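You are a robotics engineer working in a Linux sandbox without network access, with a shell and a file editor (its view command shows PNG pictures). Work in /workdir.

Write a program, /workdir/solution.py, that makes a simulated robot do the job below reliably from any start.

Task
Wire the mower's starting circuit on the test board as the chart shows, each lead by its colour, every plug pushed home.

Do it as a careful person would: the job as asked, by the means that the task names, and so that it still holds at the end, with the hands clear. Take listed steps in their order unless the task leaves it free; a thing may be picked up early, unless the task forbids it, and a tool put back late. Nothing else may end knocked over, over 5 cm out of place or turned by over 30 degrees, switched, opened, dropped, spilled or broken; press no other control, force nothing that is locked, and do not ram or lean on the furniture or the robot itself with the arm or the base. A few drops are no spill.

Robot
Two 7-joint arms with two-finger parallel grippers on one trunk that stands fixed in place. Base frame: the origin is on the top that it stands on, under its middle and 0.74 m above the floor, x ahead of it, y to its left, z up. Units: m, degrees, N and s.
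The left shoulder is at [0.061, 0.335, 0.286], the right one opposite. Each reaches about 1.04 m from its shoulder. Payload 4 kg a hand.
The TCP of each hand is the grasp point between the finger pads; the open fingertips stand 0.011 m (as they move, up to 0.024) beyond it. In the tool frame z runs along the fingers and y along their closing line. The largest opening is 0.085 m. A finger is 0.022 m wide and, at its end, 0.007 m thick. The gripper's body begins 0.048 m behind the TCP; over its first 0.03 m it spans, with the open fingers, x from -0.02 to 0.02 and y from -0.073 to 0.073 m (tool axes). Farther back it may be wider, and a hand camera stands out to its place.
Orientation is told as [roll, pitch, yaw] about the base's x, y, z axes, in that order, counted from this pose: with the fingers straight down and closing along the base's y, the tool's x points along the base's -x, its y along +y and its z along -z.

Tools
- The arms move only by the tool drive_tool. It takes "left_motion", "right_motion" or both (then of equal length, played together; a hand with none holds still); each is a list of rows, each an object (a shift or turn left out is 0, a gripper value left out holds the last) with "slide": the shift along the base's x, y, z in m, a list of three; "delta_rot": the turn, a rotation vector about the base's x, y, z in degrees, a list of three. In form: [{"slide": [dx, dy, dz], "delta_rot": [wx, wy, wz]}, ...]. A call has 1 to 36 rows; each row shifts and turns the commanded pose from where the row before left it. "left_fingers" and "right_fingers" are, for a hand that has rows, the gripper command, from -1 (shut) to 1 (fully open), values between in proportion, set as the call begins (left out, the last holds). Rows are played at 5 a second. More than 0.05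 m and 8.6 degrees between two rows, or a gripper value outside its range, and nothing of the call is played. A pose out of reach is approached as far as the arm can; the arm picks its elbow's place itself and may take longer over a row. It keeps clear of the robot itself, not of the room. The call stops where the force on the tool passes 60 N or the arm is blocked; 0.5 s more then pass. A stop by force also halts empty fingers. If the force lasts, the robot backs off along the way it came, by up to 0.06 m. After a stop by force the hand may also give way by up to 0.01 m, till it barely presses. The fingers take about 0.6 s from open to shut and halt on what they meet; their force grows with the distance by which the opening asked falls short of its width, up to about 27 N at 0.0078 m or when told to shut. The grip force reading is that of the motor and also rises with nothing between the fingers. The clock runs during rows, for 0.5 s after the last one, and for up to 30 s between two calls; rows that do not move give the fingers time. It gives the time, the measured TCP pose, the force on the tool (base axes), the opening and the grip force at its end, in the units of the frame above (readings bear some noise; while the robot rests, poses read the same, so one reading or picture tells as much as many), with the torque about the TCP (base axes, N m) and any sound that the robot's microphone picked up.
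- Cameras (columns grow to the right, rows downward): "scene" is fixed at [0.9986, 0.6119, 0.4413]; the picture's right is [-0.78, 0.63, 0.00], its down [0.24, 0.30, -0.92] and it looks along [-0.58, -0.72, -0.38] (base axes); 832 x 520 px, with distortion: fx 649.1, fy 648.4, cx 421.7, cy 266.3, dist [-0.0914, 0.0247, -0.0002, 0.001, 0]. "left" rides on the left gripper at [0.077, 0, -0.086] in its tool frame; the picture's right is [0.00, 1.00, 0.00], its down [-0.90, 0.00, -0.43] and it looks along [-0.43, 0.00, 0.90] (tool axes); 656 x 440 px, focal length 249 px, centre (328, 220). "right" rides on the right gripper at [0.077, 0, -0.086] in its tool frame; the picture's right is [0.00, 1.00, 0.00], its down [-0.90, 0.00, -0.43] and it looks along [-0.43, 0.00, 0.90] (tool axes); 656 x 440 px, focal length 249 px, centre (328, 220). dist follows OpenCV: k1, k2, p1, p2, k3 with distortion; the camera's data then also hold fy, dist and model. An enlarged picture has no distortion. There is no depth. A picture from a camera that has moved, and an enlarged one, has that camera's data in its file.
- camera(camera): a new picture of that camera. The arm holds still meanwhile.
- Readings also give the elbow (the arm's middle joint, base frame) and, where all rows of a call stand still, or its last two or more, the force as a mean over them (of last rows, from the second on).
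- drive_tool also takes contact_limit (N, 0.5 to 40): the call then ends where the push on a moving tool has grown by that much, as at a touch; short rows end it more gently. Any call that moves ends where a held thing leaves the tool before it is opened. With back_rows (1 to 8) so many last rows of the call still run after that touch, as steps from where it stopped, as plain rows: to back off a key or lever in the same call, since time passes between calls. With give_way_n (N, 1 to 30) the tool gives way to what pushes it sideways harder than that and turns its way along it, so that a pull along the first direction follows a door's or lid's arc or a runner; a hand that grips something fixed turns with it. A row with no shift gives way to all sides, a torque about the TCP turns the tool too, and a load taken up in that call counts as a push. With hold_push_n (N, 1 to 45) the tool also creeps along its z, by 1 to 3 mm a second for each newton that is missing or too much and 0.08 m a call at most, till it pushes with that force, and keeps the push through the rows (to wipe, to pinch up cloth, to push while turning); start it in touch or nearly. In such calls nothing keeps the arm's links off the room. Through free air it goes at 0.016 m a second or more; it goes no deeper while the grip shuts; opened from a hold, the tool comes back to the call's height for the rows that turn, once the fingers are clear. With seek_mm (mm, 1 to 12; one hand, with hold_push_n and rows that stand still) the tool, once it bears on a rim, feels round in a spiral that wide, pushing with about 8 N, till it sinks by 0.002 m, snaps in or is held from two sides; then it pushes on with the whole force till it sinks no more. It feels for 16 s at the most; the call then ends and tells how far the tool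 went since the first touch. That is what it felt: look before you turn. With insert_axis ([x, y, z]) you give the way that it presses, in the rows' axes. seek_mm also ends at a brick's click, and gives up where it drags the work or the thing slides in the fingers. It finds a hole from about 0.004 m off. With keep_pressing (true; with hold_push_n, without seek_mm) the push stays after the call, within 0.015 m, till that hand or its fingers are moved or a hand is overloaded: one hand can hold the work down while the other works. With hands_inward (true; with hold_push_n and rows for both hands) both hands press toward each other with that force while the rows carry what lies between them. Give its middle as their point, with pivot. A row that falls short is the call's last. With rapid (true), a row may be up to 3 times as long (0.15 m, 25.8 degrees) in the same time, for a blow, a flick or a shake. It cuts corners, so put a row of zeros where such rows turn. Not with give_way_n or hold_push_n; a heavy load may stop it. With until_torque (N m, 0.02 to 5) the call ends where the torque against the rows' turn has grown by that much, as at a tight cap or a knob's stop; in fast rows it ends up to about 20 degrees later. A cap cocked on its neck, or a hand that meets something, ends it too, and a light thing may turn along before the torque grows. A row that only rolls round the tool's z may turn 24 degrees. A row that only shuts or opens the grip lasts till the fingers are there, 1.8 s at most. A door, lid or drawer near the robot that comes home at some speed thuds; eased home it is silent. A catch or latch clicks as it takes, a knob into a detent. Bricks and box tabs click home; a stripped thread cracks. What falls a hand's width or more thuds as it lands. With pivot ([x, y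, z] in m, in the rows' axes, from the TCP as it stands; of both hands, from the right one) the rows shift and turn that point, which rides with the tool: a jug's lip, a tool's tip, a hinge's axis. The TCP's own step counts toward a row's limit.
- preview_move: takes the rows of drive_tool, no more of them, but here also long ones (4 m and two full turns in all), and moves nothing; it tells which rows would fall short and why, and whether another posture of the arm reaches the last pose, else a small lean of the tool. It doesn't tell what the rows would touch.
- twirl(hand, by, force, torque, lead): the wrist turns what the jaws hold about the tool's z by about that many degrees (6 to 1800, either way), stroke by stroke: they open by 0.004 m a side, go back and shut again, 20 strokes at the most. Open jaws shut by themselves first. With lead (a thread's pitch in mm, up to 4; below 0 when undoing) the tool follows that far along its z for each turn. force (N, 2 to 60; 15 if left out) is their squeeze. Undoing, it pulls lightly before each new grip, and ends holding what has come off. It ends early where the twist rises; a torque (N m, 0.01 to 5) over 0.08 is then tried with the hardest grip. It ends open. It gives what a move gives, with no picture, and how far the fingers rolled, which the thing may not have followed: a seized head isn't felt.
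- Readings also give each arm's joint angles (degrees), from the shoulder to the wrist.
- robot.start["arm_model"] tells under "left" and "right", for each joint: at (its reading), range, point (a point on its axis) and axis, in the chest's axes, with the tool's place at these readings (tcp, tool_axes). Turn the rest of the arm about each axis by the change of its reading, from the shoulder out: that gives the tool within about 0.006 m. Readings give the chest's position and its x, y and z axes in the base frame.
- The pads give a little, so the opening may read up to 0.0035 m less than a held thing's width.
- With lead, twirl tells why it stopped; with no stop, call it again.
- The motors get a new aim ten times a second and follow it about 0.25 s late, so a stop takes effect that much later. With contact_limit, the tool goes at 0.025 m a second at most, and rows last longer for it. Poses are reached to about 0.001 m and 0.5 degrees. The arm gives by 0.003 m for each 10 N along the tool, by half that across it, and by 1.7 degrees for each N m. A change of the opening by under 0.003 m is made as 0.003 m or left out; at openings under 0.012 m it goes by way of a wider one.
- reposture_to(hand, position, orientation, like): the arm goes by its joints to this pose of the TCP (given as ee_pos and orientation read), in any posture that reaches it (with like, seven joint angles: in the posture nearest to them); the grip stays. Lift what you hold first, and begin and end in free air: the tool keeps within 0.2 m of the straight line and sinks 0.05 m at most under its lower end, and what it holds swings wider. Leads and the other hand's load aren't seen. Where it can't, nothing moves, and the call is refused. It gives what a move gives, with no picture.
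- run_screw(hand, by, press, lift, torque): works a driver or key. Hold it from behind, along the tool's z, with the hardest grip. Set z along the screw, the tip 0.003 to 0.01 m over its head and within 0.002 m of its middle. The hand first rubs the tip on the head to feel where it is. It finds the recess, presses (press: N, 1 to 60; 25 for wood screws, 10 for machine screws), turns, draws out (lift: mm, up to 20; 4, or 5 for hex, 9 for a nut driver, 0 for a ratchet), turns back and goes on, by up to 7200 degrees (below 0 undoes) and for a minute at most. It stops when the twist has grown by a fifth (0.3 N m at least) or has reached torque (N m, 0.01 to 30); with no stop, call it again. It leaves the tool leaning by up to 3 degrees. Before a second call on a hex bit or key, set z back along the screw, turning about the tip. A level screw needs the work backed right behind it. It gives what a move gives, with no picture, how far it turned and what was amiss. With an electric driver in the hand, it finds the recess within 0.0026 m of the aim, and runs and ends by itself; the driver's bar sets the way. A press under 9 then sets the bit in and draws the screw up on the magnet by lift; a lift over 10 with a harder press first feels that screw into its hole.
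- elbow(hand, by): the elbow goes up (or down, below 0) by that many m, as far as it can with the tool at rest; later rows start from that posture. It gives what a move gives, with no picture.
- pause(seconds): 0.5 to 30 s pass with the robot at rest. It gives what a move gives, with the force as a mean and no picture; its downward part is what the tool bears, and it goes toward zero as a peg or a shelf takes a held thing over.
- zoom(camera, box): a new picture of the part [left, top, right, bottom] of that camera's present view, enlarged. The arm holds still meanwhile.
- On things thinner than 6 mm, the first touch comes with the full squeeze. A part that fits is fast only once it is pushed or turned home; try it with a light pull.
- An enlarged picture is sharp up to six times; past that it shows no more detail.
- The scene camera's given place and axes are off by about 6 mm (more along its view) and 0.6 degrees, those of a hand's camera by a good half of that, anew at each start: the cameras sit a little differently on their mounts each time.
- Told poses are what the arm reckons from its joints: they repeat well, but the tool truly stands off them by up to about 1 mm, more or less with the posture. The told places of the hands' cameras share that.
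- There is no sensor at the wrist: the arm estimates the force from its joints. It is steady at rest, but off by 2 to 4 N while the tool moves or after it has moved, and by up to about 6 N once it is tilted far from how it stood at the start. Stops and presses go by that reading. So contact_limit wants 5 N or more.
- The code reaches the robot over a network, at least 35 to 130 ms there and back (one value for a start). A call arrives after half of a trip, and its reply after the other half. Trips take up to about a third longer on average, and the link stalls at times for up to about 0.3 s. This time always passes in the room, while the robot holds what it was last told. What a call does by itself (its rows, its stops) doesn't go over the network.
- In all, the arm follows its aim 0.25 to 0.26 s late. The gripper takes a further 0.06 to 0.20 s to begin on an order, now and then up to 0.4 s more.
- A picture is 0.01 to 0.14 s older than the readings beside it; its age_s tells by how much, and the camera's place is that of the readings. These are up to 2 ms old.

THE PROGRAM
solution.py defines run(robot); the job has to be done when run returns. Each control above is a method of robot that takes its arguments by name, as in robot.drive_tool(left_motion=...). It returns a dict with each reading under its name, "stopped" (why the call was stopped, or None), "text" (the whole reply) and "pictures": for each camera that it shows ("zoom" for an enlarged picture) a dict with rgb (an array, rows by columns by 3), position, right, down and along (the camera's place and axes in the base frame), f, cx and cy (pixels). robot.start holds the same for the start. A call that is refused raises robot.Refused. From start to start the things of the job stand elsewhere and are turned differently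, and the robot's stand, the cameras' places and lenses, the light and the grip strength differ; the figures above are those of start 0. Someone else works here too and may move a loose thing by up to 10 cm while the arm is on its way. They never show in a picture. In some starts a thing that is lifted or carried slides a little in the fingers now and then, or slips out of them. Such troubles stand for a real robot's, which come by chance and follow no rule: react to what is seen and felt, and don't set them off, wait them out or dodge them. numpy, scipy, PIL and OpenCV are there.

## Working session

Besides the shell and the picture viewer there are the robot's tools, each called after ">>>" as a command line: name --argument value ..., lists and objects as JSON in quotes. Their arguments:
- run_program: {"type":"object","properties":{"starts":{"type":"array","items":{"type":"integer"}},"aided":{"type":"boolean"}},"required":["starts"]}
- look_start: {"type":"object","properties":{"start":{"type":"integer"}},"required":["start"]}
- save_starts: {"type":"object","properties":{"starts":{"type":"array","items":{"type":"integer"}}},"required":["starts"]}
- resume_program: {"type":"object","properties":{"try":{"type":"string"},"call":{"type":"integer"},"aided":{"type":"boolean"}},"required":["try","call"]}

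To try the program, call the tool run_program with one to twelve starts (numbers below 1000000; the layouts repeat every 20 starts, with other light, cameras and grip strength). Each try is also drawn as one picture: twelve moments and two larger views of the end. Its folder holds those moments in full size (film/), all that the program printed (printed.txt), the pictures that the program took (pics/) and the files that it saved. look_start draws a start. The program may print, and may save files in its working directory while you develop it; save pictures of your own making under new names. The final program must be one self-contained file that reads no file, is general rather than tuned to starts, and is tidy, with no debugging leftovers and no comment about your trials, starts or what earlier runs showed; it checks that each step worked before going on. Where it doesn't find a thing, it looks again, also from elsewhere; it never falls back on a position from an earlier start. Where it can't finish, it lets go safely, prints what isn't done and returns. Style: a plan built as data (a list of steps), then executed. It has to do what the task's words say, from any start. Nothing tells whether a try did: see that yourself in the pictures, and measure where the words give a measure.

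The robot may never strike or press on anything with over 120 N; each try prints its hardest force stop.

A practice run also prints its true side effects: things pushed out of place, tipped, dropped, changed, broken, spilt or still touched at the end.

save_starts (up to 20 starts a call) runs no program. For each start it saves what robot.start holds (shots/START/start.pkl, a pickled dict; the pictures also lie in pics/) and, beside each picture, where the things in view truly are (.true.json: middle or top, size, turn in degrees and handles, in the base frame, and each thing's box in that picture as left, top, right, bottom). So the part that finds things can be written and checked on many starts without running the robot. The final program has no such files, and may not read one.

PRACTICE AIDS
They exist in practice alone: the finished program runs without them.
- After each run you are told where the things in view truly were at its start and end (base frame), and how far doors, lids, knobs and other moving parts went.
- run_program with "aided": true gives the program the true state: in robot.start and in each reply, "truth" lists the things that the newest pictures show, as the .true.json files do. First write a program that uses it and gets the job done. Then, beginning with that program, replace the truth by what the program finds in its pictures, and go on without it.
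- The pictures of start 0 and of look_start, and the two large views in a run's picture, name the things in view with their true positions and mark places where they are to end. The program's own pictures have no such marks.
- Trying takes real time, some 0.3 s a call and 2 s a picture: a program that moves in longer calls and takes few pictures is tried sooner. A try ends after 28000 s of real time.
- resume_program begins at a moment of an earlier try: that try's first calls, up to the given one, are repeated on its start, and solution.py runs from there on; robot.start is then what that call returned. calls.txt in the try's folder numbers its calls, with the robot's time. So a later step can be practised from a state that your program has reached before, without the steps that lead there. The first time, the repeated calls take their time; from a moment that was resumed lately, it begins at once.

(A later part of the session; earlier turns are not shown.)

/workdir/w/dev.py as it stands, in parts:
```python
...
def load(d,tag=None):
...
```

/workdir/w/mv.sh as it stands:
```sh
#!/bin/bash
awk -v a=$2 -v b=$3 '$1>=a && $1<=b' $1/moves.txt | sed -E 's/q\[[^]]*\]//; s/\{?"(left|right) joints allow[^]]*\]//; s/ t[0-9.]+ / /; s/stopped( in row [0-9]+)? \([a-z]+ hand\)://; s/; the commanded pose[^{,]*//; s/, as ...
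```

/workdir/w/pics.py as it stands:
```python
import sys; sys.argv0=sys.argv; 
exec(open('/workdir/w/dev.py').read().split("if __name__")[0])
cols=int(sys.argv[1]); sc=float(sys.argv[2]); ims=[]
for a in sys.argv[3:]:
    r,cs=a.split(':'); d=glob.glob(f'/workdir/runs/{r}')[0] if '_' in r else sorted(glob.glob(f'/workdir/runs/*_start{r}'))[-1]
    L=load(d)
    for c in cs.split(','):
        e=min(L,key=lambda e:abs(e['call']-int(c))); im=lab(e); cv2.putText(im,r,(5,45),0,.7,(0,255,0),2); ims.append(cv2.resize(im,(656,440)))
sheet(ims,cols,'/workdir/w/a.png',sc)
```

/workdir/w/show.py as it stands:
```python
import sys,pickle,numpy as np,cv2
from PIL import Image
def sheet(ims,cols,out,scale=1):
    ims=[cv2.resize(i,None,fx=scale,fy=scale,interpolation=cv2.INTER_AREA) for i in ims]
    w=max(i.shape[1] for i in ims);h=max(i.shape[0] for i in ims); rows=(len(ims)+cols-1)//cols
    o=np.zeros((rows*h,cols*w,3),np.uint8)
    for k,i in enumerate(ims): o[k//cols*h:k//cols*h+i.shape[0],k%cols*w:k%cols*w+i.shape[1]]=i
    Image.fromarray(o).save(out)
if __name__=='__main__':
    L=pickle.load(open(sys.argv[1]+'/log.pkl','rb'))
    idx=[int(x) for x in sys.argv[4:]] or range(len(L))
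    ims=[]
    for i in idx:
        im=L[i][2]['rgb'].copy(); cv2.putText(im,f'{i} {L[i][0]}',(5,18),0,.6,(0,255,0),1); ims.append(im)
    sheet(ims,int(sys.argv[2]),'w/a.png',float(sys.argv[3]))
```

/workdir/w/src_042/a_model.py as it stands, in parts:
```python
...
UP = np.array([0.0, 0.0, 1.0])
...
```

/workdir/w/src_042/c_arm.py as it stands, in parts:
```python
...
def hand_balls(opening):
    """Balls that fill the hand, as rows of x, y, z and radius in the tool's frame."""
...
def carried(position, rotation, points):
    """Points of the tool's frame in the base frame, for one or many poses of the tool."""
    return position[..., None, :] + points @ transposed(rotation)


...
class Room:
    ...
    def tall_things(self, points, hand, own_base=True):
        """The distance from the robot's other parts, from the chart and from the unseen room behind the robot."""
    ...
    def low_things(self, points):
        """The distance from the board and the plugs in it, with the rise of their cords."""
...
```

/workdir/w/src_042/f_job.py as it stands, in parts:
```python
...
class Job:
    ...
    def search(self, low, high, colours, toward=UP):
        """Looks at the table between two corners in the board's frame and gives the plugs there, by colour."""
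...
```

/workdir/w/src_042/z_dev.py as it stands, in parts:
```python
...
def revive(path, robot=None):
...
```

View /workdir/w/a.png

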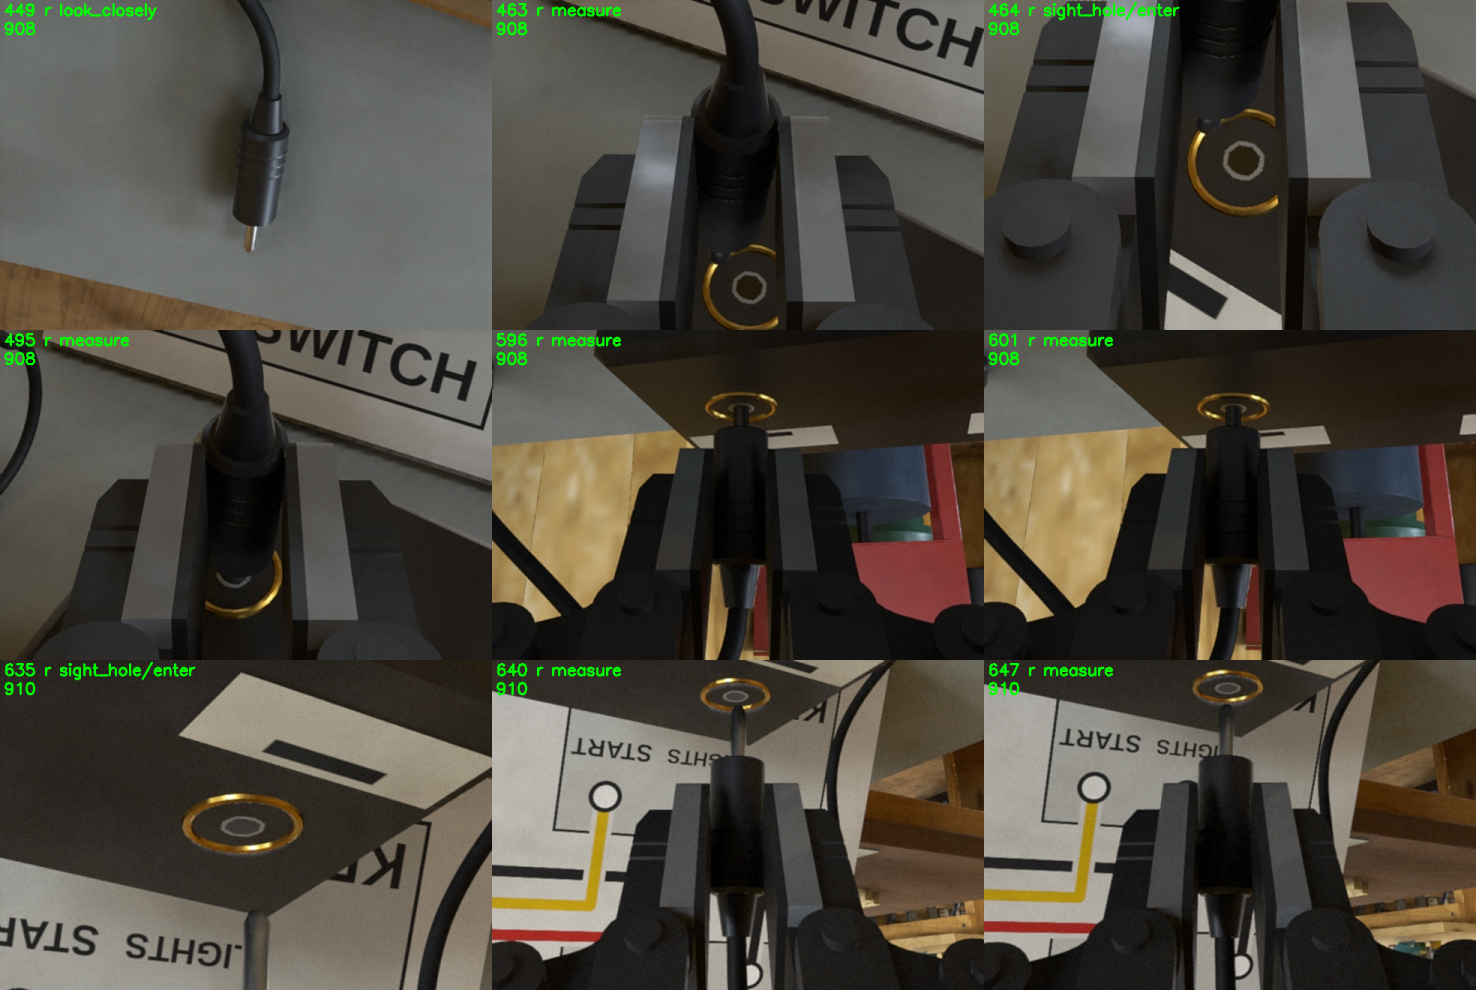

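```bash
cd /workdir && cat > w/t62.py <<'E'
exec(open('/workdir/w/dev.py').read().split("if __name__")[0])
_,job=revive('/workdir/runs/042_start908/state_443.pkl'); room=job.room
L=load('/workdir/runs/042_start908'); e=[e for e in L if e['call']==495][0]
p,R=e['pose']; balls=hand_balls(0.012)
for d in (0,0.004,0.008):
    c=carried(p-d*UP,R,balls[:,:3]); low=room.low_things(c)-balls[:,3]; tall=room.tall_things(c,'right')-balls[:,3]
    print(d,low.argmin(),low.min(),balls[low.argmin()],tall.min())
print(room.plugged)
E
python3 w/t62.py; p(){ awk -v a=$2 -v b=$3 '{s=$1; gsub(/\[/,"",s); if (s+0>=a && s+0<=b) print}' runs/042_start$1/notes.txt | cut -c1-170; }; p 902 217 345; echo; p 909 165 225
```

```text
0 29 -0.005999999999999998 [ 0.     0.    -0.31   0.056] 0.1469748821343243
0.004 20 -0.007387766020573686 [-0.043  0.    -0.095  0.02 ] 0.14509699588318076
0.008 20 -0.009499535998783313 [-0.043  0.    -0.095  0.02 ] 0.14321910963203718
{'motor +', 'switch START', 'solenoid OUT', 'solenoid COIL', 'battery +', 'solenoid IN'}
[217 t397]    found red TRUE 0.82 0.87 0.67 [0.026, -0.3, 0.006] -51 1.7
[217 t397]    option solenoid IN 0 1.7 right
[217 t397] move right 1.7 [0.238, -0.799, 0.006, -37.0, 1.0, 23.0, 180.0, 0.0] [0.156, -0.4, 0.094, 0.0, 90.0, 23.0, 180.0, 0.0]
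[223 t407] close [0.77, 0.76] 0.67 [-0.1638  0.2771  1.6105]
[223 t407]    lying 0.67 err(along,y,w) [-1.1 -1.   0.2] tilt 83.1 true tilt 84 yaw -165.0 z 0.007
[225 t412]    gap mm 0.2139
[228 t416]    prior 0.67 err(along,y,w) [-1.1  0.   0.7] tilt 82.9 true tilt 86 yaw -143.0 z 0.047
[228 t416]    held 1.3 err(along,y,w) [-1.4 -0.   0.1] tilt 84.8 true tilt 86 yaw -143.0 z 0.047
[237 t428]    prior 1.3 err(along,y,w) [-0.6  0.1 -0.7] tilt 0.3 true tilt 1 yaw -165.0 z 0.109
[237 t428]    held 1.27 err(along,y,w) [-0.7 -0.  -0.6] tilt 0.3 true tilt 1 yaw -165.0 z 0.109
[238 t428] socket 0.68 [-0.6313  0.0078  0.3024] cord 0
[241 t432]    settle mm [ 0.3612  0.5736 -0.3182] 
[242 t435] peck [0. 0. 0.] depth 5.443
[242 t435]       load [0. 0. 0.] [0. 0. 0.] 0.0116
[243 t437]       load [ 1.4 -0.5  9.7] [-0.2 -0.1 -1.6] 0.0116
[244 t439]    pressed 10 - [0.4 0.  3. ]
[245 t439]    prior 1.27 err(along,y,w) [-0.5 -0.5  0.4] tilt 0.5 true tilt 1 yaw -165.0 z 0.09
[245 t439]    held 1.27 err(along,y,w) [-1.1 -0.5  0.9] tilt 0.7 true tilt 1 yaw -165.0 z 0.09
[245 t439]    in? True 6.16 0.6631
[248 t444]    settle mm [ 0.0043  0.1956 -0.2262] 
[249 t445]    pinch 0.0043 34.1
[253 t450]    settle mm [-0.5753 -0.2309 -0.0324] 
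[254 t451]    pinch 0.0116 37.7
[254 t451]       load [0. 0. 0.] [0. 0. 0.] 0.0116
[255 t453]       load [ 1.9  1.3 19.2] [ 0.   0.5 -1.5] 0.0113
[256 t455]       load [ 5.6 -1.8 25.5] [ 2.4  0.5 -5.8] 0.0107
[257 t457]       load [ 7.8 -1.6 30.1] [ 2.5  0.2 -7.6] 0.0107
[258 t458]       load [ 7.2  0.1 29.3] [ 2.5  0.  -8. ] 0.0107
[259 t460]       load [10.7  1.6 30.2] [ 2.9 -0.3 -9.2] 0.0107
[260 t463]    pressed 32 - [1.6 0.3 1.1]
[262 t466]    settle mm [ 0.0947  0.3165 -0.1063] 
[263 t467]    pinch 0.0043 34.7
[267 t472]    settle mm [-0.1052  0.926   0.0936] 
[268 t473]    pinch 0.0116 37.8
[268 t473]       load [0. 0. 0.] [0. 0. 0.] 0.0116
[269 t476]       load [ 3.5  0.  20.1] [-0.3 -0.1 -1.1] 0.0113
[270 t478]       load [ 8.8  0.6 26.1] [ 3.7 -0.2 -9.3] 0.0099
[271 t481]    pressed 42 - [2.7 0.9 0.5]
[274 t488] SEATED solenoid IN [-1. -1.  7.]
[274 t488] move right 0.1 [0.156, -0.4, 0.101, 15.0, 90.0, 45.0, 0.0, 0.0] [0.156, -0.4, 0.101, 15.0, 90.0, 45.0, 0.0, 0.0]
[282 t506]    settle mm [ 0.3616 -0.1989 -0.3259] 
[283 t508]    pinch 0.0116 18
[287 t512]    settle mm [ 0.5726 -0.2393 -0.426 ] 
[288 t514]    pinch 0.0061 35.9
[288 t514]       load [0. 0. 0.] [0. 0. 0.] 0.0061
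[289 t516]       load [ 1.5  0.1 24.3] [-0.1  0.1 -0.3] 0.0061
[290 t518]       load [ 1.3  0.  32.9] [-0.2  0.3 -0.5] 0.0061
[291 t519]       load [ 1.2  1.5 32.6] [-0.1  0.  -0.5] 0.0061
[292 t522]    pressed 32 - [-0.1  0.1  0.6]
[295 t526]    settle mm [0.3734 0.1577 0.074 ] 
[296 t527]    pinch 0.0061 36.3
[296 t527]       load [0. 0. 0.] [0. 0. 0.] 0.0061
[297 t530]       load [-0.2  1.7 25.8] [-0.9 -0.2 -0.4] 0.0061
[298 t532]       load [ 0.2 -0.3 43.3] [-0.8  0.6 -0.6] 0.0061
[299 t533]       load [ 0.1  1.2 43.8] [-0.8  0.3 -0.6] 0.0061
[300 t537]    pressed 42 - [-1.1  1.1 -0.2]
[302 t545] move left 0.2 [0.156, -0.4, 0.091, 30.0, 90.0, 30.0, 180.0, 0.0] [0.156, -0.4, 0.094, 30.0, 90.0, 30.0, 180.0, 0.0]
[313 t570]    prior 0 err(along,y,w) [ 2.7 -0.5  1.3] tilt 0.3 true tilt 3 yaw -146.0 z 0.129
[313 t570]    held 1.25 err(along,y,w) [ 1.6 -0.4 -1.2] tilt 3.5 true tilt 3 yaw -146.0 z 0.129
[322 t577]    prior 1.25 err(along,y,w) [ 1.3 -0.5 -1.6] tilt 0.4 true tilt 0 yaw -146.0 z 0.11
[322 t577]    held 1.26 err(along,y,w) [ 1.3 -0.5 -1.6] tilt 0.3 true tilt 0 yaw -146.0 z 0.11
[323 t577] socket 0.65 [-0.4743 -0.4702  0.2719] cord 0
[326 t592] swept [6 6 6 6 6 6 6 6 5 5 6 6 6]
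[329 t593]    prior 1.26 err(along,y,w) [ 1.3 -0.2 -1.4] tilt 0.2 true tilt 1 yaw -146.0 z 0.112
[329 t593]    held 1.25 err(along,y,w) [ 1.  -0.1 -1.3] tilt 0.3 true tilt 1 yaw -146.0 z 0.112
[330 t593] socket 0.66 [-0.9991 -0.7411  0.5027] cord 0
[333 t597]    settle mm [ 0.385  -0.026  -0.0909] 
[334 t601] peck [0. 0. 0.] depth 5.935
[334 t601]       load [0. 0. 0.] [0. 0. 0.] 0.0119
[335 t603]       load [-1.5 -0.3  1.4] [-0.1  0.1 -4. ] 0.0119
[336 t604]    pressed 10 - [-1.5 -0.7  0.6]
[337 t604]    prior 1.25 err(along,y,w) [ 1.4 -0.5 -1.3] tilt 0.2 true tilt 1 yaw -145.0 z 0.089
[337 t604]    held 1.22 err(along,y,w) [ 1.3 -0.6 -1.4] tilt 0.6 true tilt 1 yaw -145.0 z 0.089
[337 t604]    in? True 9.769 0.6233
[337 t604]       load [0. 0. 0.] [0. 0. 0.] 0.0119
[338 t607]       load [0.2 1.  8. ] [ 0.1 -0.7 -1.9] 0.0119
[339 t610]       load [-1.   3.7 11.7] [-0.1 -0.8 -7. ] 0.0119
[340 t612]    pressed 22 snap [-0.8 -0.3 -0.2]
[343 t618]    settle mm [-0.2459  0.3234 -0.3763] 
[344 t619]    pinch 0.0087 0.1

[165 t281]    settle mm [-0.0424 -0.0494  0.1468] 
[166 t284] peck [0. 0. 0.] depth 3.527
[166 t284]       load [0. 0. 0.] [0. 0. 0.] 0.0115
[167 t286]       load [ 1.4 -0.2  0.6] [-0.3 -0.5 -3.5] 0.0115
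[168 t288]    pressed 10 - [1.  0.7 0.4]
[169 t288]    prior 1.36 err(along,y,w) [-0.9  0.4 -0.2] tilt 0.2 true tilt 2 yaw 2.0 z 0.069
[169 t288]    held 1.39 err(along,y,w) [-1.   0.4  0.2] tilt 1.0 true tilt 2 yaw 2.0 z 0.069
[169 t288]    in? True 6.837 1.041
[169 t288]       load [0. 0. 0.] [0. 0. 0.] 0.0115
[170 t291]       load [-1.3  2.6  5.6] [-0.4 -0.7 -0.5] 0.0115
[171 t293]       load [-1.9  4.7 12.3] [-0.5 -1.6 -1.1] 0.0115
[172 t296]       load [-1.6  0.5 17.2] [-0.8 -1.5 -2.2] 0.0115
[174 t300]    pressed 22 - [ 0.5 -2.2 -5.4]
[177 t307] SEATED switch START [1. 0. 6.]
[177 t307] move right 0.1 [0.265, -0.588, 0.081, 270.0, 90.0, 60.0, 0.0, 0.0] [0.265, -0.588, 0.081, 270.0, 90.0, 60.0, 0.0, 0.0]
[188 t328]    settle mm [ 0.1737 -0.4518 -0.3701] 
[189 t329]    pinch 0.0119 17.8
[193 t334]    settle mm [-0.0855 -0.7518  0.3299] 
[194 t335]    pinch 0.0112 30.4
[194 t335]       load [0. 0. 0.] [0. 0. 0.] 0.0112
[195 t337]       load [0.4 0.1 9. ] [ 0.2 -0.9 -5.6] 0.0115
[196 t339]    pressed 32 snap [0.4 0.4 1.2]
[199 t342]    settle mm [ 0.1145 -0.4518 -0.3701] 
[200 t343]    pinch 0.0115 17.7
[202 t351] move right 0.2 [0.265, -0.588, 0.071, 15.0, 90.0, 30.0, 180.0, 0.0] [0.265, -0.588, 0.074, 15.0, 90.0, 30.0, 180.0, 0.0]
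[212 t373]    prior 0 err(along,y,w) [-3.1 -0.  -0.8] tilt 0.1 true tilt 1 yaw -12.0 z 0.104
[212 t373]    held 1.37 err(along,y,w) [-2.3  0.1  0.2] tilt 0.1 true tilt 1 yaw -12.0 z 0.104
[221 t380]    prior 1.37 err(along,y,w) [-2.3 -0.7  0.1] tilt 0.1 true tilt 1 yaw -12.0 z 0.087
[221 t380]    held 1.34 err(along,y,w) [-2.  -0.6 -0. ] tilt 0.1 true tilt 1 yaw -12.0 z 0.087
[222 t380] socket 0.63 [-0.2637 -0.3135  0.1104] cord 0.01829
[225 t394] swept [6 6 6 6 6 6 6 6 6 6 6 6 6]
```

```bash
cd /workdir && grep -H SCAN runs/*/notes.txt | cut -c1-120; grep -n "place = hole" w/src_ctx1*/e_touch.py; grep -n "rig.settle(hand, (place" w/src_ctx1*/e_touch.py
```

```text
runs/024_start401/notes.txt:[477 t810] SCAN left 36 1 [7.2, 7.2, 12.0]
runs/025_start413/notes.txt:[133 t238] SCAN left 29 1 [6.2, 6.6, 7.0, 7.0, 7.4, 12.1]
runs/025_start413/notes.txt:[203 t341] SCAN left 11 1 [7.0, 7.4, 8.2, 8.2, 7.4, 12.1]
runs/025_start413/notes.txt:[267 t441] SCAN right 14 1 [7.0, 7.0, 7.0, 7.4, 12.1]
runs/025_start413/notes.txt:[342 t560] SCAN left 41 -1 [6.2, 6.6, 7.4, 7.4, 7.4, 11.3]
runs/025_start413/notes.txt:[405 t664] SCAN right 21 1 [6.6, 7.0, 7.4, 7.4, 11.7]
runs/025_start413/notes.txt:[495 t825] SCAN right 23 1 [7.0, 7.4, 8.2, 8.2, 11.7]
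runs/025_start413/notes.txt:[552 t910] SCAN right 13 1 [7.0, 7.4, 7.4, 7.4, 12.1]
runs/025_start413/notes.txt:[645 t1064] SCAN right 21 1 [6.6, 7.0, 7.4, 7.4, 7.0, 11.7]
runs/025_start414/notes.txt:[248 t462] SCAN right 21 1 [6.8, 7.1, 7.5, 7.5, 7.5, 11.6]
runs/025_start414/notes.txt:[336 t615] SCAN right 20 1 [6.8, 7.5, 7.5, 7.5, 11.6]
runs/025_start414/notes.txt:[395 t711] SCAN right 29 1 [7.5, 11.6]
runs/025_start414/notes.txt:[464 t814] SCAN right 28 1 [7.1, 7.5, 8.2, 7.5, 7.5, 11.9]
runs/025_start414/notes.txt:[567 t996] SCAN left 29 1 [6.8, 6.8, 7.1, 7.1, 11.6]
runs/025_start414/notes.txt:[808 t1379] SCAN left 26 1 [11.9]
runs/025_start414/notes.txt:[992 t1735] SCAN right 29 1 [6.8, 7.1, 7.1, 7.5, 7.5, 11.9]
runs/025_start414/notes.txt:[1047 t1820] SCAN right 20 1 [7.1, 7.5, 7.5, 8.2, 11.6]
runs/025_start414/notes.txt:[1172 t2022] SCAN right 40 -1 [6.1, 6.8, 6.8, 6.8, 7.1, 7.1, 11.6]
runs/025_start414/notes.txt:[1219 t2086] SCAN right 44 -1 [6.5, 6.5, 6.5, 6.8, 6.8, 10.9]
runs/025_start415/notes.txt:[142 t249] SCAN right 14 1 [6.9, 7.1, 7.6, 7.6, 7.6, 12.0]
runs/025_start415/notes.txt:[216 t386] SCAN left 8 1 [11.5]
runs/025_start415/notes.txt:[325 t559] SCAN right 21 1 [6.9, 7.1, 7.6, 7.6, 7.6, 12.0]
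runs/025_start415/notes.txt:[379 t643] SCAN right 29 1 [7.1, 7.1, 7.6, 7.6, 11.5]
runs/025_start415/notes.txt:[445 t749] SCAN left 15 1 [6.9, 7.1, 7.6, 7.6, 7.1, 12.0]
runs/025_start415/notes.txt:[580 t1006] SCAN left 23 1 [7.1, 7.6, 3.9, 8.0, 8.0, 12.0]
runs/025_start415/notes.txt:[674 t1171] SCAN left 9 1 [6.9, 7.6, 7.6, 7.6, 12.0]
runs/025_start415/notes.txt:[764 t1326] SCAN right 39 -1 [6.4, 6.4, 7.1, 7.1, 6.9, 11.3]
runs/025_start415/notes.txt:[819 t1408] SCAN right 21 1 [6.9, 7.1, 7.6, 8.0, 11.5]
runs/025_start416/notes.txt:[132 t249] SCAN right 14 1 [6.8, 7.1, 7.7, 7.7, 11.5]
runs/025_start416/notes.txt:[200 t360] SCAN left 25 1 [7.7, 7.7, 7.7, 7.7, 7.7, 12.1]
runs/025_start416/notes.txt:[265 t458] SCAN right 29 1 [6.8, 7.1, 7.7, 7.7, 7.7, 11.5]
runs/025_start416/notes.txt:[343 t574] SCAN right 10 1 [7.1, 7.7, 8.1, 11.5]
runs/025_start416/notes.txt:[401 t666] SCAN right 14 1 [7.1, 7.1, 7.7, 7.7, 11.5]
runs/025_start416/notes.txt:[500 t835] SCAN left 14 1 [7.1, 7.7, 8.1, 8.1, 12.1]
runs/025_start416/notes.txt:[557 t928] SCAN right 8 1 [7.1, 7.7, 7.7, 12.1]
runs/025_start416/notes.txt:[613 t1013] SCAN right 20 1 [7.7, 7.7, 8.1, 7.7, 11.5]
runs/025_start418/notes.txt:[145 t265] SCAN right 20 1 [6.8, 7.6, 7.6, 11.6]
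runs/025_start418/notes.txt:[214 t371] SCAN left 29 1 [6.8, 7.2, 7.6, 7.6, 11.6]
runs/025_start418/notes.txt:[275 t467] SCAN right 22 1 [5.6, 6.0, 8.0, 8.0, 11.6]
runs/025_start418/notes.txt:[332 t552] SCAN right 16 1 [7.2, 6.8, 7.2, 7.6, 11.2]
runs/025_start418/notes.txt:[400 t655] SCAN left 30 1 [6.8, 6.8, 7.2, 7.2, 7.2, 11.6]
runs/025_start418/notes.txt:[475 t768] SCAN left 35 1 [6.8, 7.2, 7.6, 7.6, 7.2, 11.6]
runs/025_start418/notes.txt:[536 t866] SCAN right 14 1 [6.8, 7.6, 7.6, 7.6, 7.6, 12.0]
runs/025_start418/notes.txt:[595 t951] SCAN right 20 1 [7.2, 7.6, 8.0, 8.0, 7.6, 11.6]
runs/025_start419/notes.txt:[149 t269] SCAN right 23 1 [6.5, 7.1, 7.7, 7.7, 7.7, 12.1]
runs/025_start419/notes.txt:[219 t392] SCAN left 13 1 [11.5]
runs/025_start419/notes.txt:[368 t663] SCAN right 21 1 [6.8, 7.1, 7.7, 7.7, 11.5]
runs/025_start419/notes.txt:[438 t777] SCAN right 22 1 [5.3, 8.1, 7.7, 7.7, 11.5]
runs/025_start419/notes.txt:[496 t867] SCAN right 22 1 [6.8, 7.1, 7.1, 7.7, 11.5]
runs/025_start419/notes.txt:[551 t956] SCAN right 32 1 [6.8, 7.1, 7.7, 7.7, 11.5]
runs/025_start419/notes.txt:[612 t1052] SCAN left 22 1 [6.8, 7.7, 7.7, 7.7, 11.5]
runs/025_start419/notes.txt:[673 t1144] SCAN left 12 1 [7.7, 8.1, 8.1, 8.1, 12.1]
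runs/025_start419/notes.txt:[821 t1372] SCAN right 12 1 [7.1, 7.7, 8.1, 8.1, 11.5]
runs/025_start419/notes.txt:[912 t1538] SCAN right 13 1 [7.1, 7.7, 8.1, 8.1, 12.1]
runs/028_start414/notes.txt:[393 t710] SCAN right 30 1 [11.9]
runs/028_start414/notes.txt:[443 t792] SCAN right 28 1 [11.9]
runs/028_start414/notes.txt:[527 t924] SCAN right 21 1 [7.5, 7.5, 11.6]
runs/028_start414/notes.txt:[585 t1020] SCAN right 29 1 [7.5, 7.5, 11.6]
runs/028_start414/notes.txt:[672 t1180] SCAN left 29 1 [7.5, 7.1, 11.9]
runs/028_start414/notes.txt:[837 t1471] SCAN left 10 1 [11.9]
runs/028_start414/notes.txt:[913 t1610] SCAN right 29 1 [7.5, 7.1, 7.1, 11.9]
runs/028_start414/notes.txt:[977 t1708] SCAN right 22 1 [8.2, 7.5, 11.6]
w/src_ctx10/e_touch.py:292:        place = hole + UP * (SHOULDER + height + 0.0036 * rotation[2, 2])  # the pads end short of the fingertips
w/src_ctx11/e_touch.py:293:        place = hole + UP * (SHOULDER + height + 0.0036 * rotation[2, 2])  # the pads end short of the fingertips
w/src_ctx13/e_touch.py:309:        place = hole + UP * (SHOULDER + height + 0.0036 * rotation[2, 2])  # the pads end short of the fingertips
w/src_ctx14/e_touch.py:312:        place = hole + UP * (SHOULDER + height + 0.0036 * rotation[2, 2])  # the pads end short of the fingertips
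w/src_ctx15/e_touch.py:312:        place = hole + UP * (SHOULDER + height + 0.0036 * rotation[2, 2])  # the pads end short of the fingertips
w/src_ctx10/e_touch.py:294:        rig.settle(hand, (place + 0.0025 * self.level_axes()[0] - rotation @ corner, rotation))
w/src_ctx11/e_touch.py:295:        rig.settle(hand, (place + 0.0025 * self.level_axes()[0] - rotation @ corner, rotation))
w/src_ctx13/e_touch.py:311:        rig.settle(hand, (place + 0.0025 * self.level_axes()[0] - rotation @ corner, rotation))
w/src_ctx14/e_touch.py:314:        rig.settle(hand, (place + 0.0025 * self.level_axes()[0] - rotation @ corner, rotation))
w/src_ctx15/e_touch.py:314:        rig.settle(hand, (place + 0.0025 * self.level_axes()[0] - rotation @ corner, rotation))
```

```bash
cd /workdir && p(){ awk -v a=$2 -v b=$3 '{s=$1; gsub(/\[/,"",s); if (s+0>=a && s+0<=b) print}' runs/042_start$1/notes.txt | cut -c1-170; }; p 905 391 430; echo; p 906 130 171; w/mv.sh runs/042_start906 143 160 150; echo;  p 910 130 170; p 910 300 324; python3 w/pics.py 3 0.75 905:402,404,418 906:144,146,156 910:145,154,160
```

```text
[391 t656]    found blue TRUE 0.82 0.87 0.6 [0.008, 0.292, 0.006] 28 2.1
[391 t656]    option motor + 0 3.3 left
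[391 t656] move left 3.3 [0.221, -0.207, 0.006, 21.0, -1.0, 15.0, 180.0, 0.007] [0.265, -0.447, 0.074, 60.0, 90.0, 15.0, 180.0, 0.007]
[397 t664] close [0.73, 0.71] 0.63 [0.4715 0.2361 1.8069]
[397 t664]    lying 0.63 err(along,y,w) [-0.2  0.2 -0.8] tilt 80.6 true tilt 80 yaw 131.0 z 0.008
[397 t664] TROUBLE its plug lies askew
[397 t664]    option motor + 0 2.7 left
[397 t664] move left 2.7 [0.221, -0.207, 0.008, 29.0, 9.0, 23.0, 180.0, 0.0045000000000000005] [0.265, -0.447, 0.074, 60.0, 90.0, 23.0, 180.0, 0.0045000000000000005]
[403 t672] close [0.74, 0.75] 0.62 [-2.3784 -1.321   4.2975]
[403 t672]    lying 0.62 err(along,y,w) [-3.8  0.2  2.6] tilt 78.2 true tilt 80 yaw 131.0 z 0.008
[405 t676]    gap mm -0.612
[408 t684] SHAKE True None
[413 t692] TROUBLE the fingers shut to 0.0000 m, which isn't a plug alone
[419 t697]    found blue TRUE 0.79 0.8 0.66 [0.01, 0.29, 0.006] 28 1.7
[419 t697]    option motor + 0 3.7 left
[419 t697] move left 3.7 [0.222, -0.21, 0.006, 21.0, 2.0, 15.0, 180.0, 0.007] [0.265, -0.447, 0.074, 60.0, 90.0, 15.0, 180.0, 0.007]
[425 t706] close [0.79, 0.77] 0.65 [ 1.0311 -0.7462  1.2204]
[425 t706]    lying 0.65 err(along,y,w) [-0.5 -0.1 -0.1] tilt 83.4 true tilt 83 yaw 131.0 z 0.007
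[427 t711]    gap mm -0.03503
[430 t715]    prior 0.65 err(along,y,w) [-0.9 -0.1 -0. ] tilt 83.3 true tilt 87 yaw 119.0 z 0.047
[430 t715]    held 1.42 err(along,y,w) [-1.7  0.   0.1] tilt 85.8 true tilt 87 yaw 119.0 z 0.047

[135 t230]    found yellow TRUE 0.92 0.91 0.73 [0.041, 0.274, 0.006] 37 1.5
[136 t230]    found yellow FALSE 0.55 0.5 0.47 [-0.128, 0.525, 0.006] -86 297.8
[136 t230]    option switch START 0 4.3 left
[136 t230] move left 4.3 [0.254, -0.226, 0.006, 44.0, 1.0, 15.0, 180.0, 0.007] [0.266, -0.589, 0.074, 105.0, 90.0, 15.0, 180.0, 0.007]
[146 t254] close [0.84, 0.85] 0.68 [-1.9485 -0.4308 -0.2768]
[146 t254]    lying 0.68 err(along,y,w) [ 0.4 -1.  -1.5] tilt 88.6 true tilt 88 yaw -50.0 z 0.007
[148 t259]    gap mm 9.909
[151 t264]    gap mm 6.709
[154 t269]    gap mm -0.09055
[156 t275]    ploughed 0.2 err(along,y,w) [21.2 -1.5 -0.4] tilt 88.8 true tilt 88 yaw -55.0 z 0.006
[160 t286] SHAKE True None
[165 t294] TROUBLE the fingers shut to 0.0000 m, which isn't a plug alone
[171 t298]    found yellow TRUE 0.88 0.88 0.67 [0.008, 0.235, 0.006] 25 1.6
[171 t298]    option switch START 0 inf None
[171 t298]    option None 5 3.8 right
[171 t298] move right 3.8 [0.221, -0.265, 0.006, 32.0, -1.0, -25.0, 0.0, 0.0] [0.393, -0.44, 0.006, 45.0, 0.0, -25.0, 0.0, 0.0]
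143 repos left [0.2182, -0.2103, 0.0918] [-0.3, -14.4, 44.5] F[-1.0, -1.6, -1.3] op 0.0224 0.0  [ 1.  0.  2. -0. -1.  0.  1.]  
145 drive left [0.2437, -0.2358, 0.0918] [0.3, -14.5, 44.4] F[-1.5, -0.6, -1.9] op 0.0224 0.2    }
147 drive left [0.2414, -0.236, 0.0431] [0.3, -14.5, 44.4] F[-0.5, 1.2, -0.9] op 0.0224 0.1    }
148 drive left [0.2415, -0.2374, 0.0371] [-0.8, -14.2, 44.7] F[0.1, -1.3, 0.3] op 0.0224 0.2    the force on the tool changed by as much as was asked,
149 drive left [0.2415, -0.2359, 0.0511] [-0.3, -14.2, 44.5] F[-0.9, -1.9, -1.5] op 0.0224 0.1    }
150 drive left [0.2609, -0.2176, 0.0433] [0.2, -14.3, 44.4] F[-2.7, -1.0, -0.7] op 0.0224 0.0    }
151 drive left [0.2612, -0.2169, 0.0339] [0.1, -14.2, 44.4] F[-2.3, -1.4, 0.6] op 0.0224 0.4    the force on the tool changed by as much as was asked,
152 drive left [0.2612, -0.216, 0.0486] [0.0, -14.2, 44.4] F[-2.3, 1.7, -1.9] op 0.0224 0.0    }
153 drive left [0.2762, -0.2018, 0.043] [-0.1, -14.6, 44.5] F[-0.9, 0.3, -2.4] op 0.0224 0.1    }
154 drive left [0.2769, -0.2008, 0.0271] [0.0, -14.4, 44.0] F[-1.4, 0.4, -1.4] op 0.0224 0.1    }
155 drive left [0.2405, -0.2374, 0.0273] [0.0, -14.4, 44.5] F[-1.0, 1.0, -2.2] op 0.0224 0.7    }
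157 drive left [0.2342, -0.2503, 0.0276] [0.0, -14.4, 44.5] F[0.2, 1.3, -2.4] op 0.0231 1.4    }
158 drive left [0.2343, -0.2515, 0.0303] [-0.2, -14.4, 44.5] F[-1.2, 1.1, 2.2] op 0.0 18.2    }
159 drive left [0.2342, -0.2517, 0.0306] [0.0, -14.4, 44.4] F[-1.9, 0.1, -2.3] op 0.0221 0.0    }
160 drive left [0.2282, -0.2563, 0.1164] [0.0, -14.4, 44.5] F[-0.2, 0.9, -3.5] op 0.0221 0.0    }

[130 t228]    found yellow TRUE 0.64 0.83 0.68 [0.016, 0.305, 0.006] 60 0.5
[130 t228]    option switch START 0 4.9 left
[130 t228] move left 4.9 [0.228, -0.194, 0.006, 74.0, -3.0, 15.0, 180.0, 0.007] [0.266, -0.588, 0.074, 105.0, 90.0, 15.0, 180.0, 0.007]
[141 t251] close [0.8, 0.82] 0.7 [ 0.2889  0.2602 -0.8931]
[141 t251]    lying 0.7 err(along,y,w) [ 0.8 -0.2 -1.2] tilt 88.6 true tilt 90 yaw -30.0 z 0.006
[143 t255]    gap mm 1.623
[146 t259]    prior 0.7 err(along,y,w) [-0.  1. -1.] tilt 88.7 true tilt 90 yaw -21.0 z 0.043
[146 t259]    held 0.99 err(along,y,w) [ 0.2  1.3 -0.5] tilt 89.4 true tilt 90 yaw -21.0 z 0.043
[155 t274]    prior 0.99 err(along,y,w) [ 0.8  1.7 -0.8] tilt 0.2 true tilt 4 yaw 15.0 z 0.089
[155 t274]    held 1.03 err(along,y,w) [ 1.   1.7 -1.1] tilt 0.8 true tilt 4 yaw 15.0 z 0.089
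[156 t274] socket 0.67 [ 0.1514 -0.2701  0.1848] cord 0.007952
[158 t277]    settle mm [ 0.4752  0.1162 -0.0179] 
[159 t281] peck [0. 0. 0.] depth 0.9266
[159 t281]       load [0. 0. 0.] [0. 0. 0.] 0.0109
[160 t283]       load [-0.4  2.1  4.5] [-0.4 -0.3  0.1] 0.0109
[161 t284]       load [-0.9  2.1  7.5] [-0.2 -0.4 -0.1] 0.0109
[163 t286]    pressed 10 - [0.4 1.9 0.4]
[165 t292] SHAKE True None
[170 t301] TROUBLE its plug slipped out of the fingers
[300 t522]    found red TRUE 0.83 0.85 0.67 [0.086, -0.372, 0.006] -28 0.4
[300 t522]    option battery + 0 1.7 right
[300 t522]    option battery + 0 1.9 right
[300 t522] move right 1.7 [0.277, -0.913, 0.006, -28.0, -3.0, 30.0, 180.0, 0.0] [0.161, -0.601, 0.12, 15.0, 90.0, 30.0, 180.0, 0.0]
[306 t534] close [0.73, 0.73] 0.68 [-0.9563  0.2754  0.0845]
[306 t534]    lying 0.68 err(along,y,w) [-0.2  0.1  0.3] tilt 89.8 true tilt 90 yaw 62.0 z 0.006
[308 t538]    gap mm -0.003217
[311 t542]    prior 0.68 err(along,y,w) [-0.4  0.5  0.1] tilt 89.8 true tilt 90 yaw 62.0 z 0.046
[311 t542]    held 1.31 err(along,y,w) [ 0.2  0.4 -0.7] tilt 89.6 true tilt 90 yaw 62.0 z 0.046
[314 t552] SHAKE True None
[319 t560] TROUBLE its plug slipped out of the fingers
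[323 t566]    found red TRUE 0.85 0.88 0.69 [0.078, -0.403, 0.006] -15 0.7
[324 t566]    found red TRUE 0.83 0.86 0.67 [0.086, -0.372, 0.006] -29 0.5
[324 t566]    option battery + 0.3 2.7 right
[324 t566]    option battery + 0.5 2.2 right
[324 t566] move right 2.2 [0.292, -0.902, 0.006, -15.0, -1.0, 37.0, 180.0, 0.0] [0.161, -0.601, 0.12, 45.0, 90.0, 37.0, 180.0, 0.0]
```

View /workdir/w/a.png

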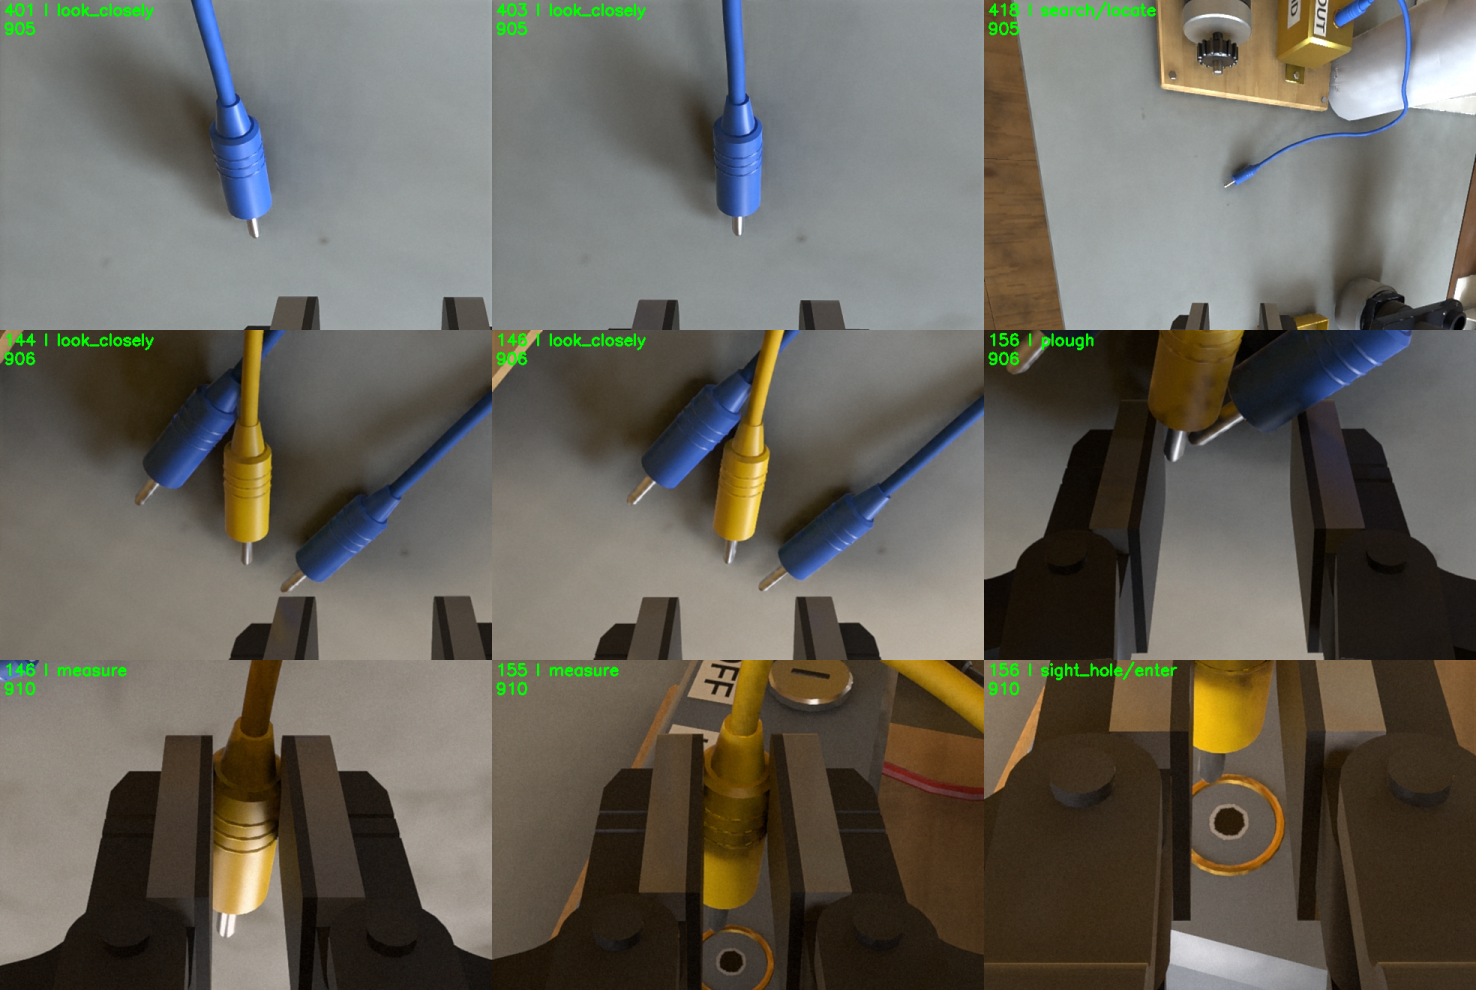

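```bash
cd /workdir && cat > w/t63.py <<'E'
import glob,re,numpy as np
rows=[]
for f in sorted(glob.glob('runs/04*/notes.txt')):
    if '041_start808' in f or '041_start815' in f: continue
    L=open(f).read().split('\n')
    for i,l in enumerate(L):
        e=re.search(r'\[(\d+) t.*lying (\S+) err\(along,y,w\) \[(.*?)\] tilt (\S+) true tilt (\S+) yaw \S+ z (\S+)',l)
        if e and e.group(5)!='None':
            err=np.array(e.group(3).split(),float); p=np.radians(float(e.group(5))-90); z=float(e.group(6))*1000
            mv=[x for x in L[:i] if '] move' in x][-1]; st=eval(re.findall(r'\[[^]]*\]',mv)[1]); roll=st[6]
            # centre is 4 mm ahead of the middle; 'tilt' <90 or >90 sign unknown
            pitch=abs(p)
            rest=max(6*np.cos(pitch)+11*np.sin(pitch), 25*np.sin(pitch)+1.5)
            w=err[2]*(1 if roll==180 else -1)
            nxt=' '.join(x.split('] ',1)[-1][:40] for x in L[i+1:i+4])
            rows.append((f.split('/')[1],e.group(1),float(e.group(2)),round(np.degrees(p)),z,round(z-rest,1),err[0],err[1],w,roll,nxt))
a=np.array([r[2:9] for r in rows]); print(len(a))
print('true above rest',np.percentile(a[:,3],[1,5,50,90,95,99]))
print('w err',np.percentile(a[:,6],[1,5,25,50,75,95,99]))
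for r in rows:
    if r[5]>1.5 or abs(r[8])>2: print(r)
E
python3 w/t63.py | cut -c1-220
```

```text
422
true above rest [-0.6  -0.6   0.    0.19  0.2   0.5 ]
w err [-2.979 -2.09  -1.1   -0.7    0.     1.1    2.158]
('040_start600', '247', 0.68, 0, 6.0, np.float64(0.0), np.float64(-0.2), np.float64(-0.2), np.float64(2.4), 0.0, '   gap mm -1.061    prior 0.68 err(along,y,w) [-0.1  0.6     held 1.35 err(along,y,w) [0.2 0.7 0.3')
('040_start705', '133', 0.73, 0, 6.0, np.float64(0.0), np.float64(1.7), np.float64(-0.2), np.float64(-2.3), 180.0, '   gap mm 0.9199    prior 0.73 err(along,y,w) [ 1.3  0.3     held 1.49 err(along,y,w) [ 1.7  0.2 -')
('040_start707', '681', 0.41, -28, 13.0, np.float64(-0.2), np.float64(0.6), np.float64(0.5), np.float64(-4.3), 180.0, 'TROUBLE its plug lies askew TROUBLE it took too many attempts took 685 s real')
('040_start714', '479', 0.56, 0, 6.0, np.float64(0.0), np.float64(1.8), np.float64(0.1), np.float64(-3.0), 180.0, '   gap mm 0.5403    prior 0.56 err(along,y,w) [ 1.4 -0.8     held 1.25 err(along,y,w) [ 1.6 -0.7 -')
('040_start714', '738', 0.62, 0, 6.0, np.float64(0.0), np.float64(0.0), np.float64(0.1), np.float64(-2.1), 180.0, '   gap mm -0.2664    prior 0.62 err(along,y,w) [ 0.1  0.1     held 1.34 err(along,y,w) [-0.2  0.2 -')
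('040_start715', '498', 0.41, -19, 9.0, np.float64(-0.6), np.float64(0.1), np.float64(-0.1), np.float64(2.5), 180.0, 'TROUBLE its plug lies askew    option solenoid IN True 5.8 inf None    option battery + True 15.6 inf 
('040_start717', '183', 0.65, -1, 6.0, np.float64(-0.2), np.float64(1.3), np.float64(1.2), np.float64(-2.3), 0.0, '   gap mm 0.7638    prior 0.65 err(along,y,w) [0.4 0.9 2.    held 1.4 err(along,y,w) [-0.1  0.6  0')
('040_start719', '364', 0.65, -9, 8.0, np.float64(0.4), np.float64(2.5), np.float64(-0.0), np.float64(-2.3), 180.0, 'TROUBLE its plug lies askew    option motor + True 0 2.8 left move left 2.8 [0.2, -0.205, 0.006, 25.0,'
('041_start804', '196', 0.69, 0, 6.0, np.float64(0.0), np.float64(1.4), np.float64(0.5), np.float64(-2.1), 180.0, '   gap mm -0.1002    prior 0.69 err(along,y,w) [ 0.8  0.4     held 1.24 err(along,y,w) [ 1.2  0.4 -')
('041_start804', '587', 0.54, 0, 6.0, np.float64(0.0), np.float64(3.0), np.float64(1.3), np.float64(-2.5), 180.0, '   gap mm -0.7555    prior 0.54 err(along,y,w) [ 2.4 -0.4     held 1.17 err(along,y,w) [ 2.4 -0.3 -')
('041_start805', '114', 0.71, 0, 6.0, np.float64(0.0), np.float64(1.2), np.float64(-0.5), np.float64(-2.2), 180.0, '   gap mm 0.302    prior 0.71 err(along,y,w) [ 0.8 -0.7     held 1.36 err(along,y,w) [ 0.8 -0.6 -')
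('041_start805', '684', 0.55, 0, 6.0, np.float64(0.0), np.float64(1.7), np.float64(-0.1), np.float64(-2.1), 180.0, '   gap mm 0.1724    prior 0.55 err(along,y,w) [ 1.8  0.1     held 1.21 err(along,y,w) [ 0.4  0.  -')
('041_start807', '433', 0.65, -3, 7.0, np.float64(0.4), np.float64(1.6), np.float64(-0.5), np.float64(-2.9), 180.0, '   gap mm 0.05461    prior 0.65 err(along,y,w) [ 2.8 -0.4     held 1.32 err(along,y,w) [ 2.4 -0.4 -')
('041_start809', '384', 0.39, -18, 9.0, np.float64(-0.2), np.float64(-2.3), np.float64(1.2), np.float64(-4.2), 180.0, '   gap mm 0.1895    prior 0.39 err(along,y,w) [-4.6 -0.1     held 1.19 err(along,y,w) [ 1.1 -0.3 -')
('041_start809', '412', 0.53, 4, 7.0, np.float64(0.2), np.float64(1.7), np.float64(0.4), np.float64(-2.1), 180.0, '   gap mm 30.45    gap mm 0.5547    ploughed 0.56 err(along,y,w) [ 5.5  0')
('041_start809', '481', 0.58, 0, 6.0, np.float64(0.0), np.float64(2.9), np.float64(-0.1), np.float64(-4.3), 180.0, '   gap mm 0.3553    prior 0.58 err(along,y,w) [-0.4 -0.9     held 1.23 err(along,y,w) [ 2.1 -0.6 -')
('041_start809', '629', 0.6, 0, 6.0, np.float64(0.0), np.float64(-0.5), np.float64(-0.3), np.float64(-2.2), 180.0, '   gap mm -0.6757    prior 0.6 err(along,y,w) [-0.   0.  -    held 1.38 err(along,y,w) [ 0.3  0.1 -')
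('041_start809', '1113', 0.68, 0, 6.0, np.float64(0.0), np.float64(1.3), np.float64(-0.6), np.float64(-2.1), 180.0, '   gap mm 4.338    gap mm 6.138    gap mm 0.6384')
('041_start812', '233', 0.63, 0, 6.0, np.float64(0.0), np.float64(0.7), np.float64(0.2), np.float64(-2.2), 0.0, '   gap mm -0.6369    prior 0.63 err(along,y,w) [ 0.7 -0.5     held 1.49 err(along,y,w) [0.7 0.1 0.8')
('041_start812', '544', 0.48, -19, 9.0, np.float64(-0.6), np.float64(0.1), np.float64(0.5), np.float64(-2.1), 180.0, '   gap mm 1.204    prior 0.48 err(along,y,w) [ 0.4 -0.2     held 1.41 err(along,y,w) [ 0.3 -0.2 -')
('041_start812', '579', 0.58, -6, 7.0, np.float64(-0.1), np.float64(2.7), np.float64(-0.0), np.float64(-4.8), 0.0, '   gap mm 4.384    gap mm 2.684    gap mm 0.08354')
('042_start905', '299', 0.67, 0, 6.0, np.float64(0.0), np.float64(0.4), np.float64(-0.3), np.float64(-2.1), 180.0, '   gap mm 1.958    prior 0.67 err(along,y,w) [ 1.1 -0.      held 1.37 err(along,y,w) [ 1.1 -0.2 -')
('042_start905', '403', 0.62, -10, 8.0, np.float64(0.2), np.float64(-3.8), np.float64(0.2), np.float64(2.6), 180.0, '   gap mm -0.612 SHAKE True None TROUBLE the fingers shut to 0.0000 m, wh')
('042_start908', '574', 0.49, 0, 6.0, np.float64(0.0), np.float64(-0.3), np.float64(1.3), np.float64(-2.3), 0.0, '   gap mm -0.9382    prior 0.49 err(along,y,w) [1.4 0.5 2.    held 1.15 err(along,y,w) [-0.   0.   ')
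('042_start909', '425', 0.39, -1, 6.0, np.float64(-0.2), np.float64(-0.3), np.float64(3.5), np.float64(2.9), 180.0, '   gap mm 0.2523    prior 0.39 err(along,y,w) [ 5.   0.3     held 1.07 err(along,y,w) [-0.2  1.  -')
('042_start912', '527', 0.38, 0, 6.0, np.float64(0.0), np.float64(0.0), np.float64(3.3), np.float64(2.2), 0.0, '   gap mm 0.267    prior 0.38 err(along,y,w) [-1.3 -1.2     held 1.01 err(along,y,w) [ 0.4 -1.6 -')
('042_start915', '103', 0.72, 0, 6.0, np.float64(0.0), np.float64(1.9), np.float64(0.3), np.float64(-2.1), 180.0, '   gap mm 0.08705    prior 0.72 err(along,y,w) [ 2.4  0.      held 1.23 err(along,y,w) [ 1.8  0.  -')
```

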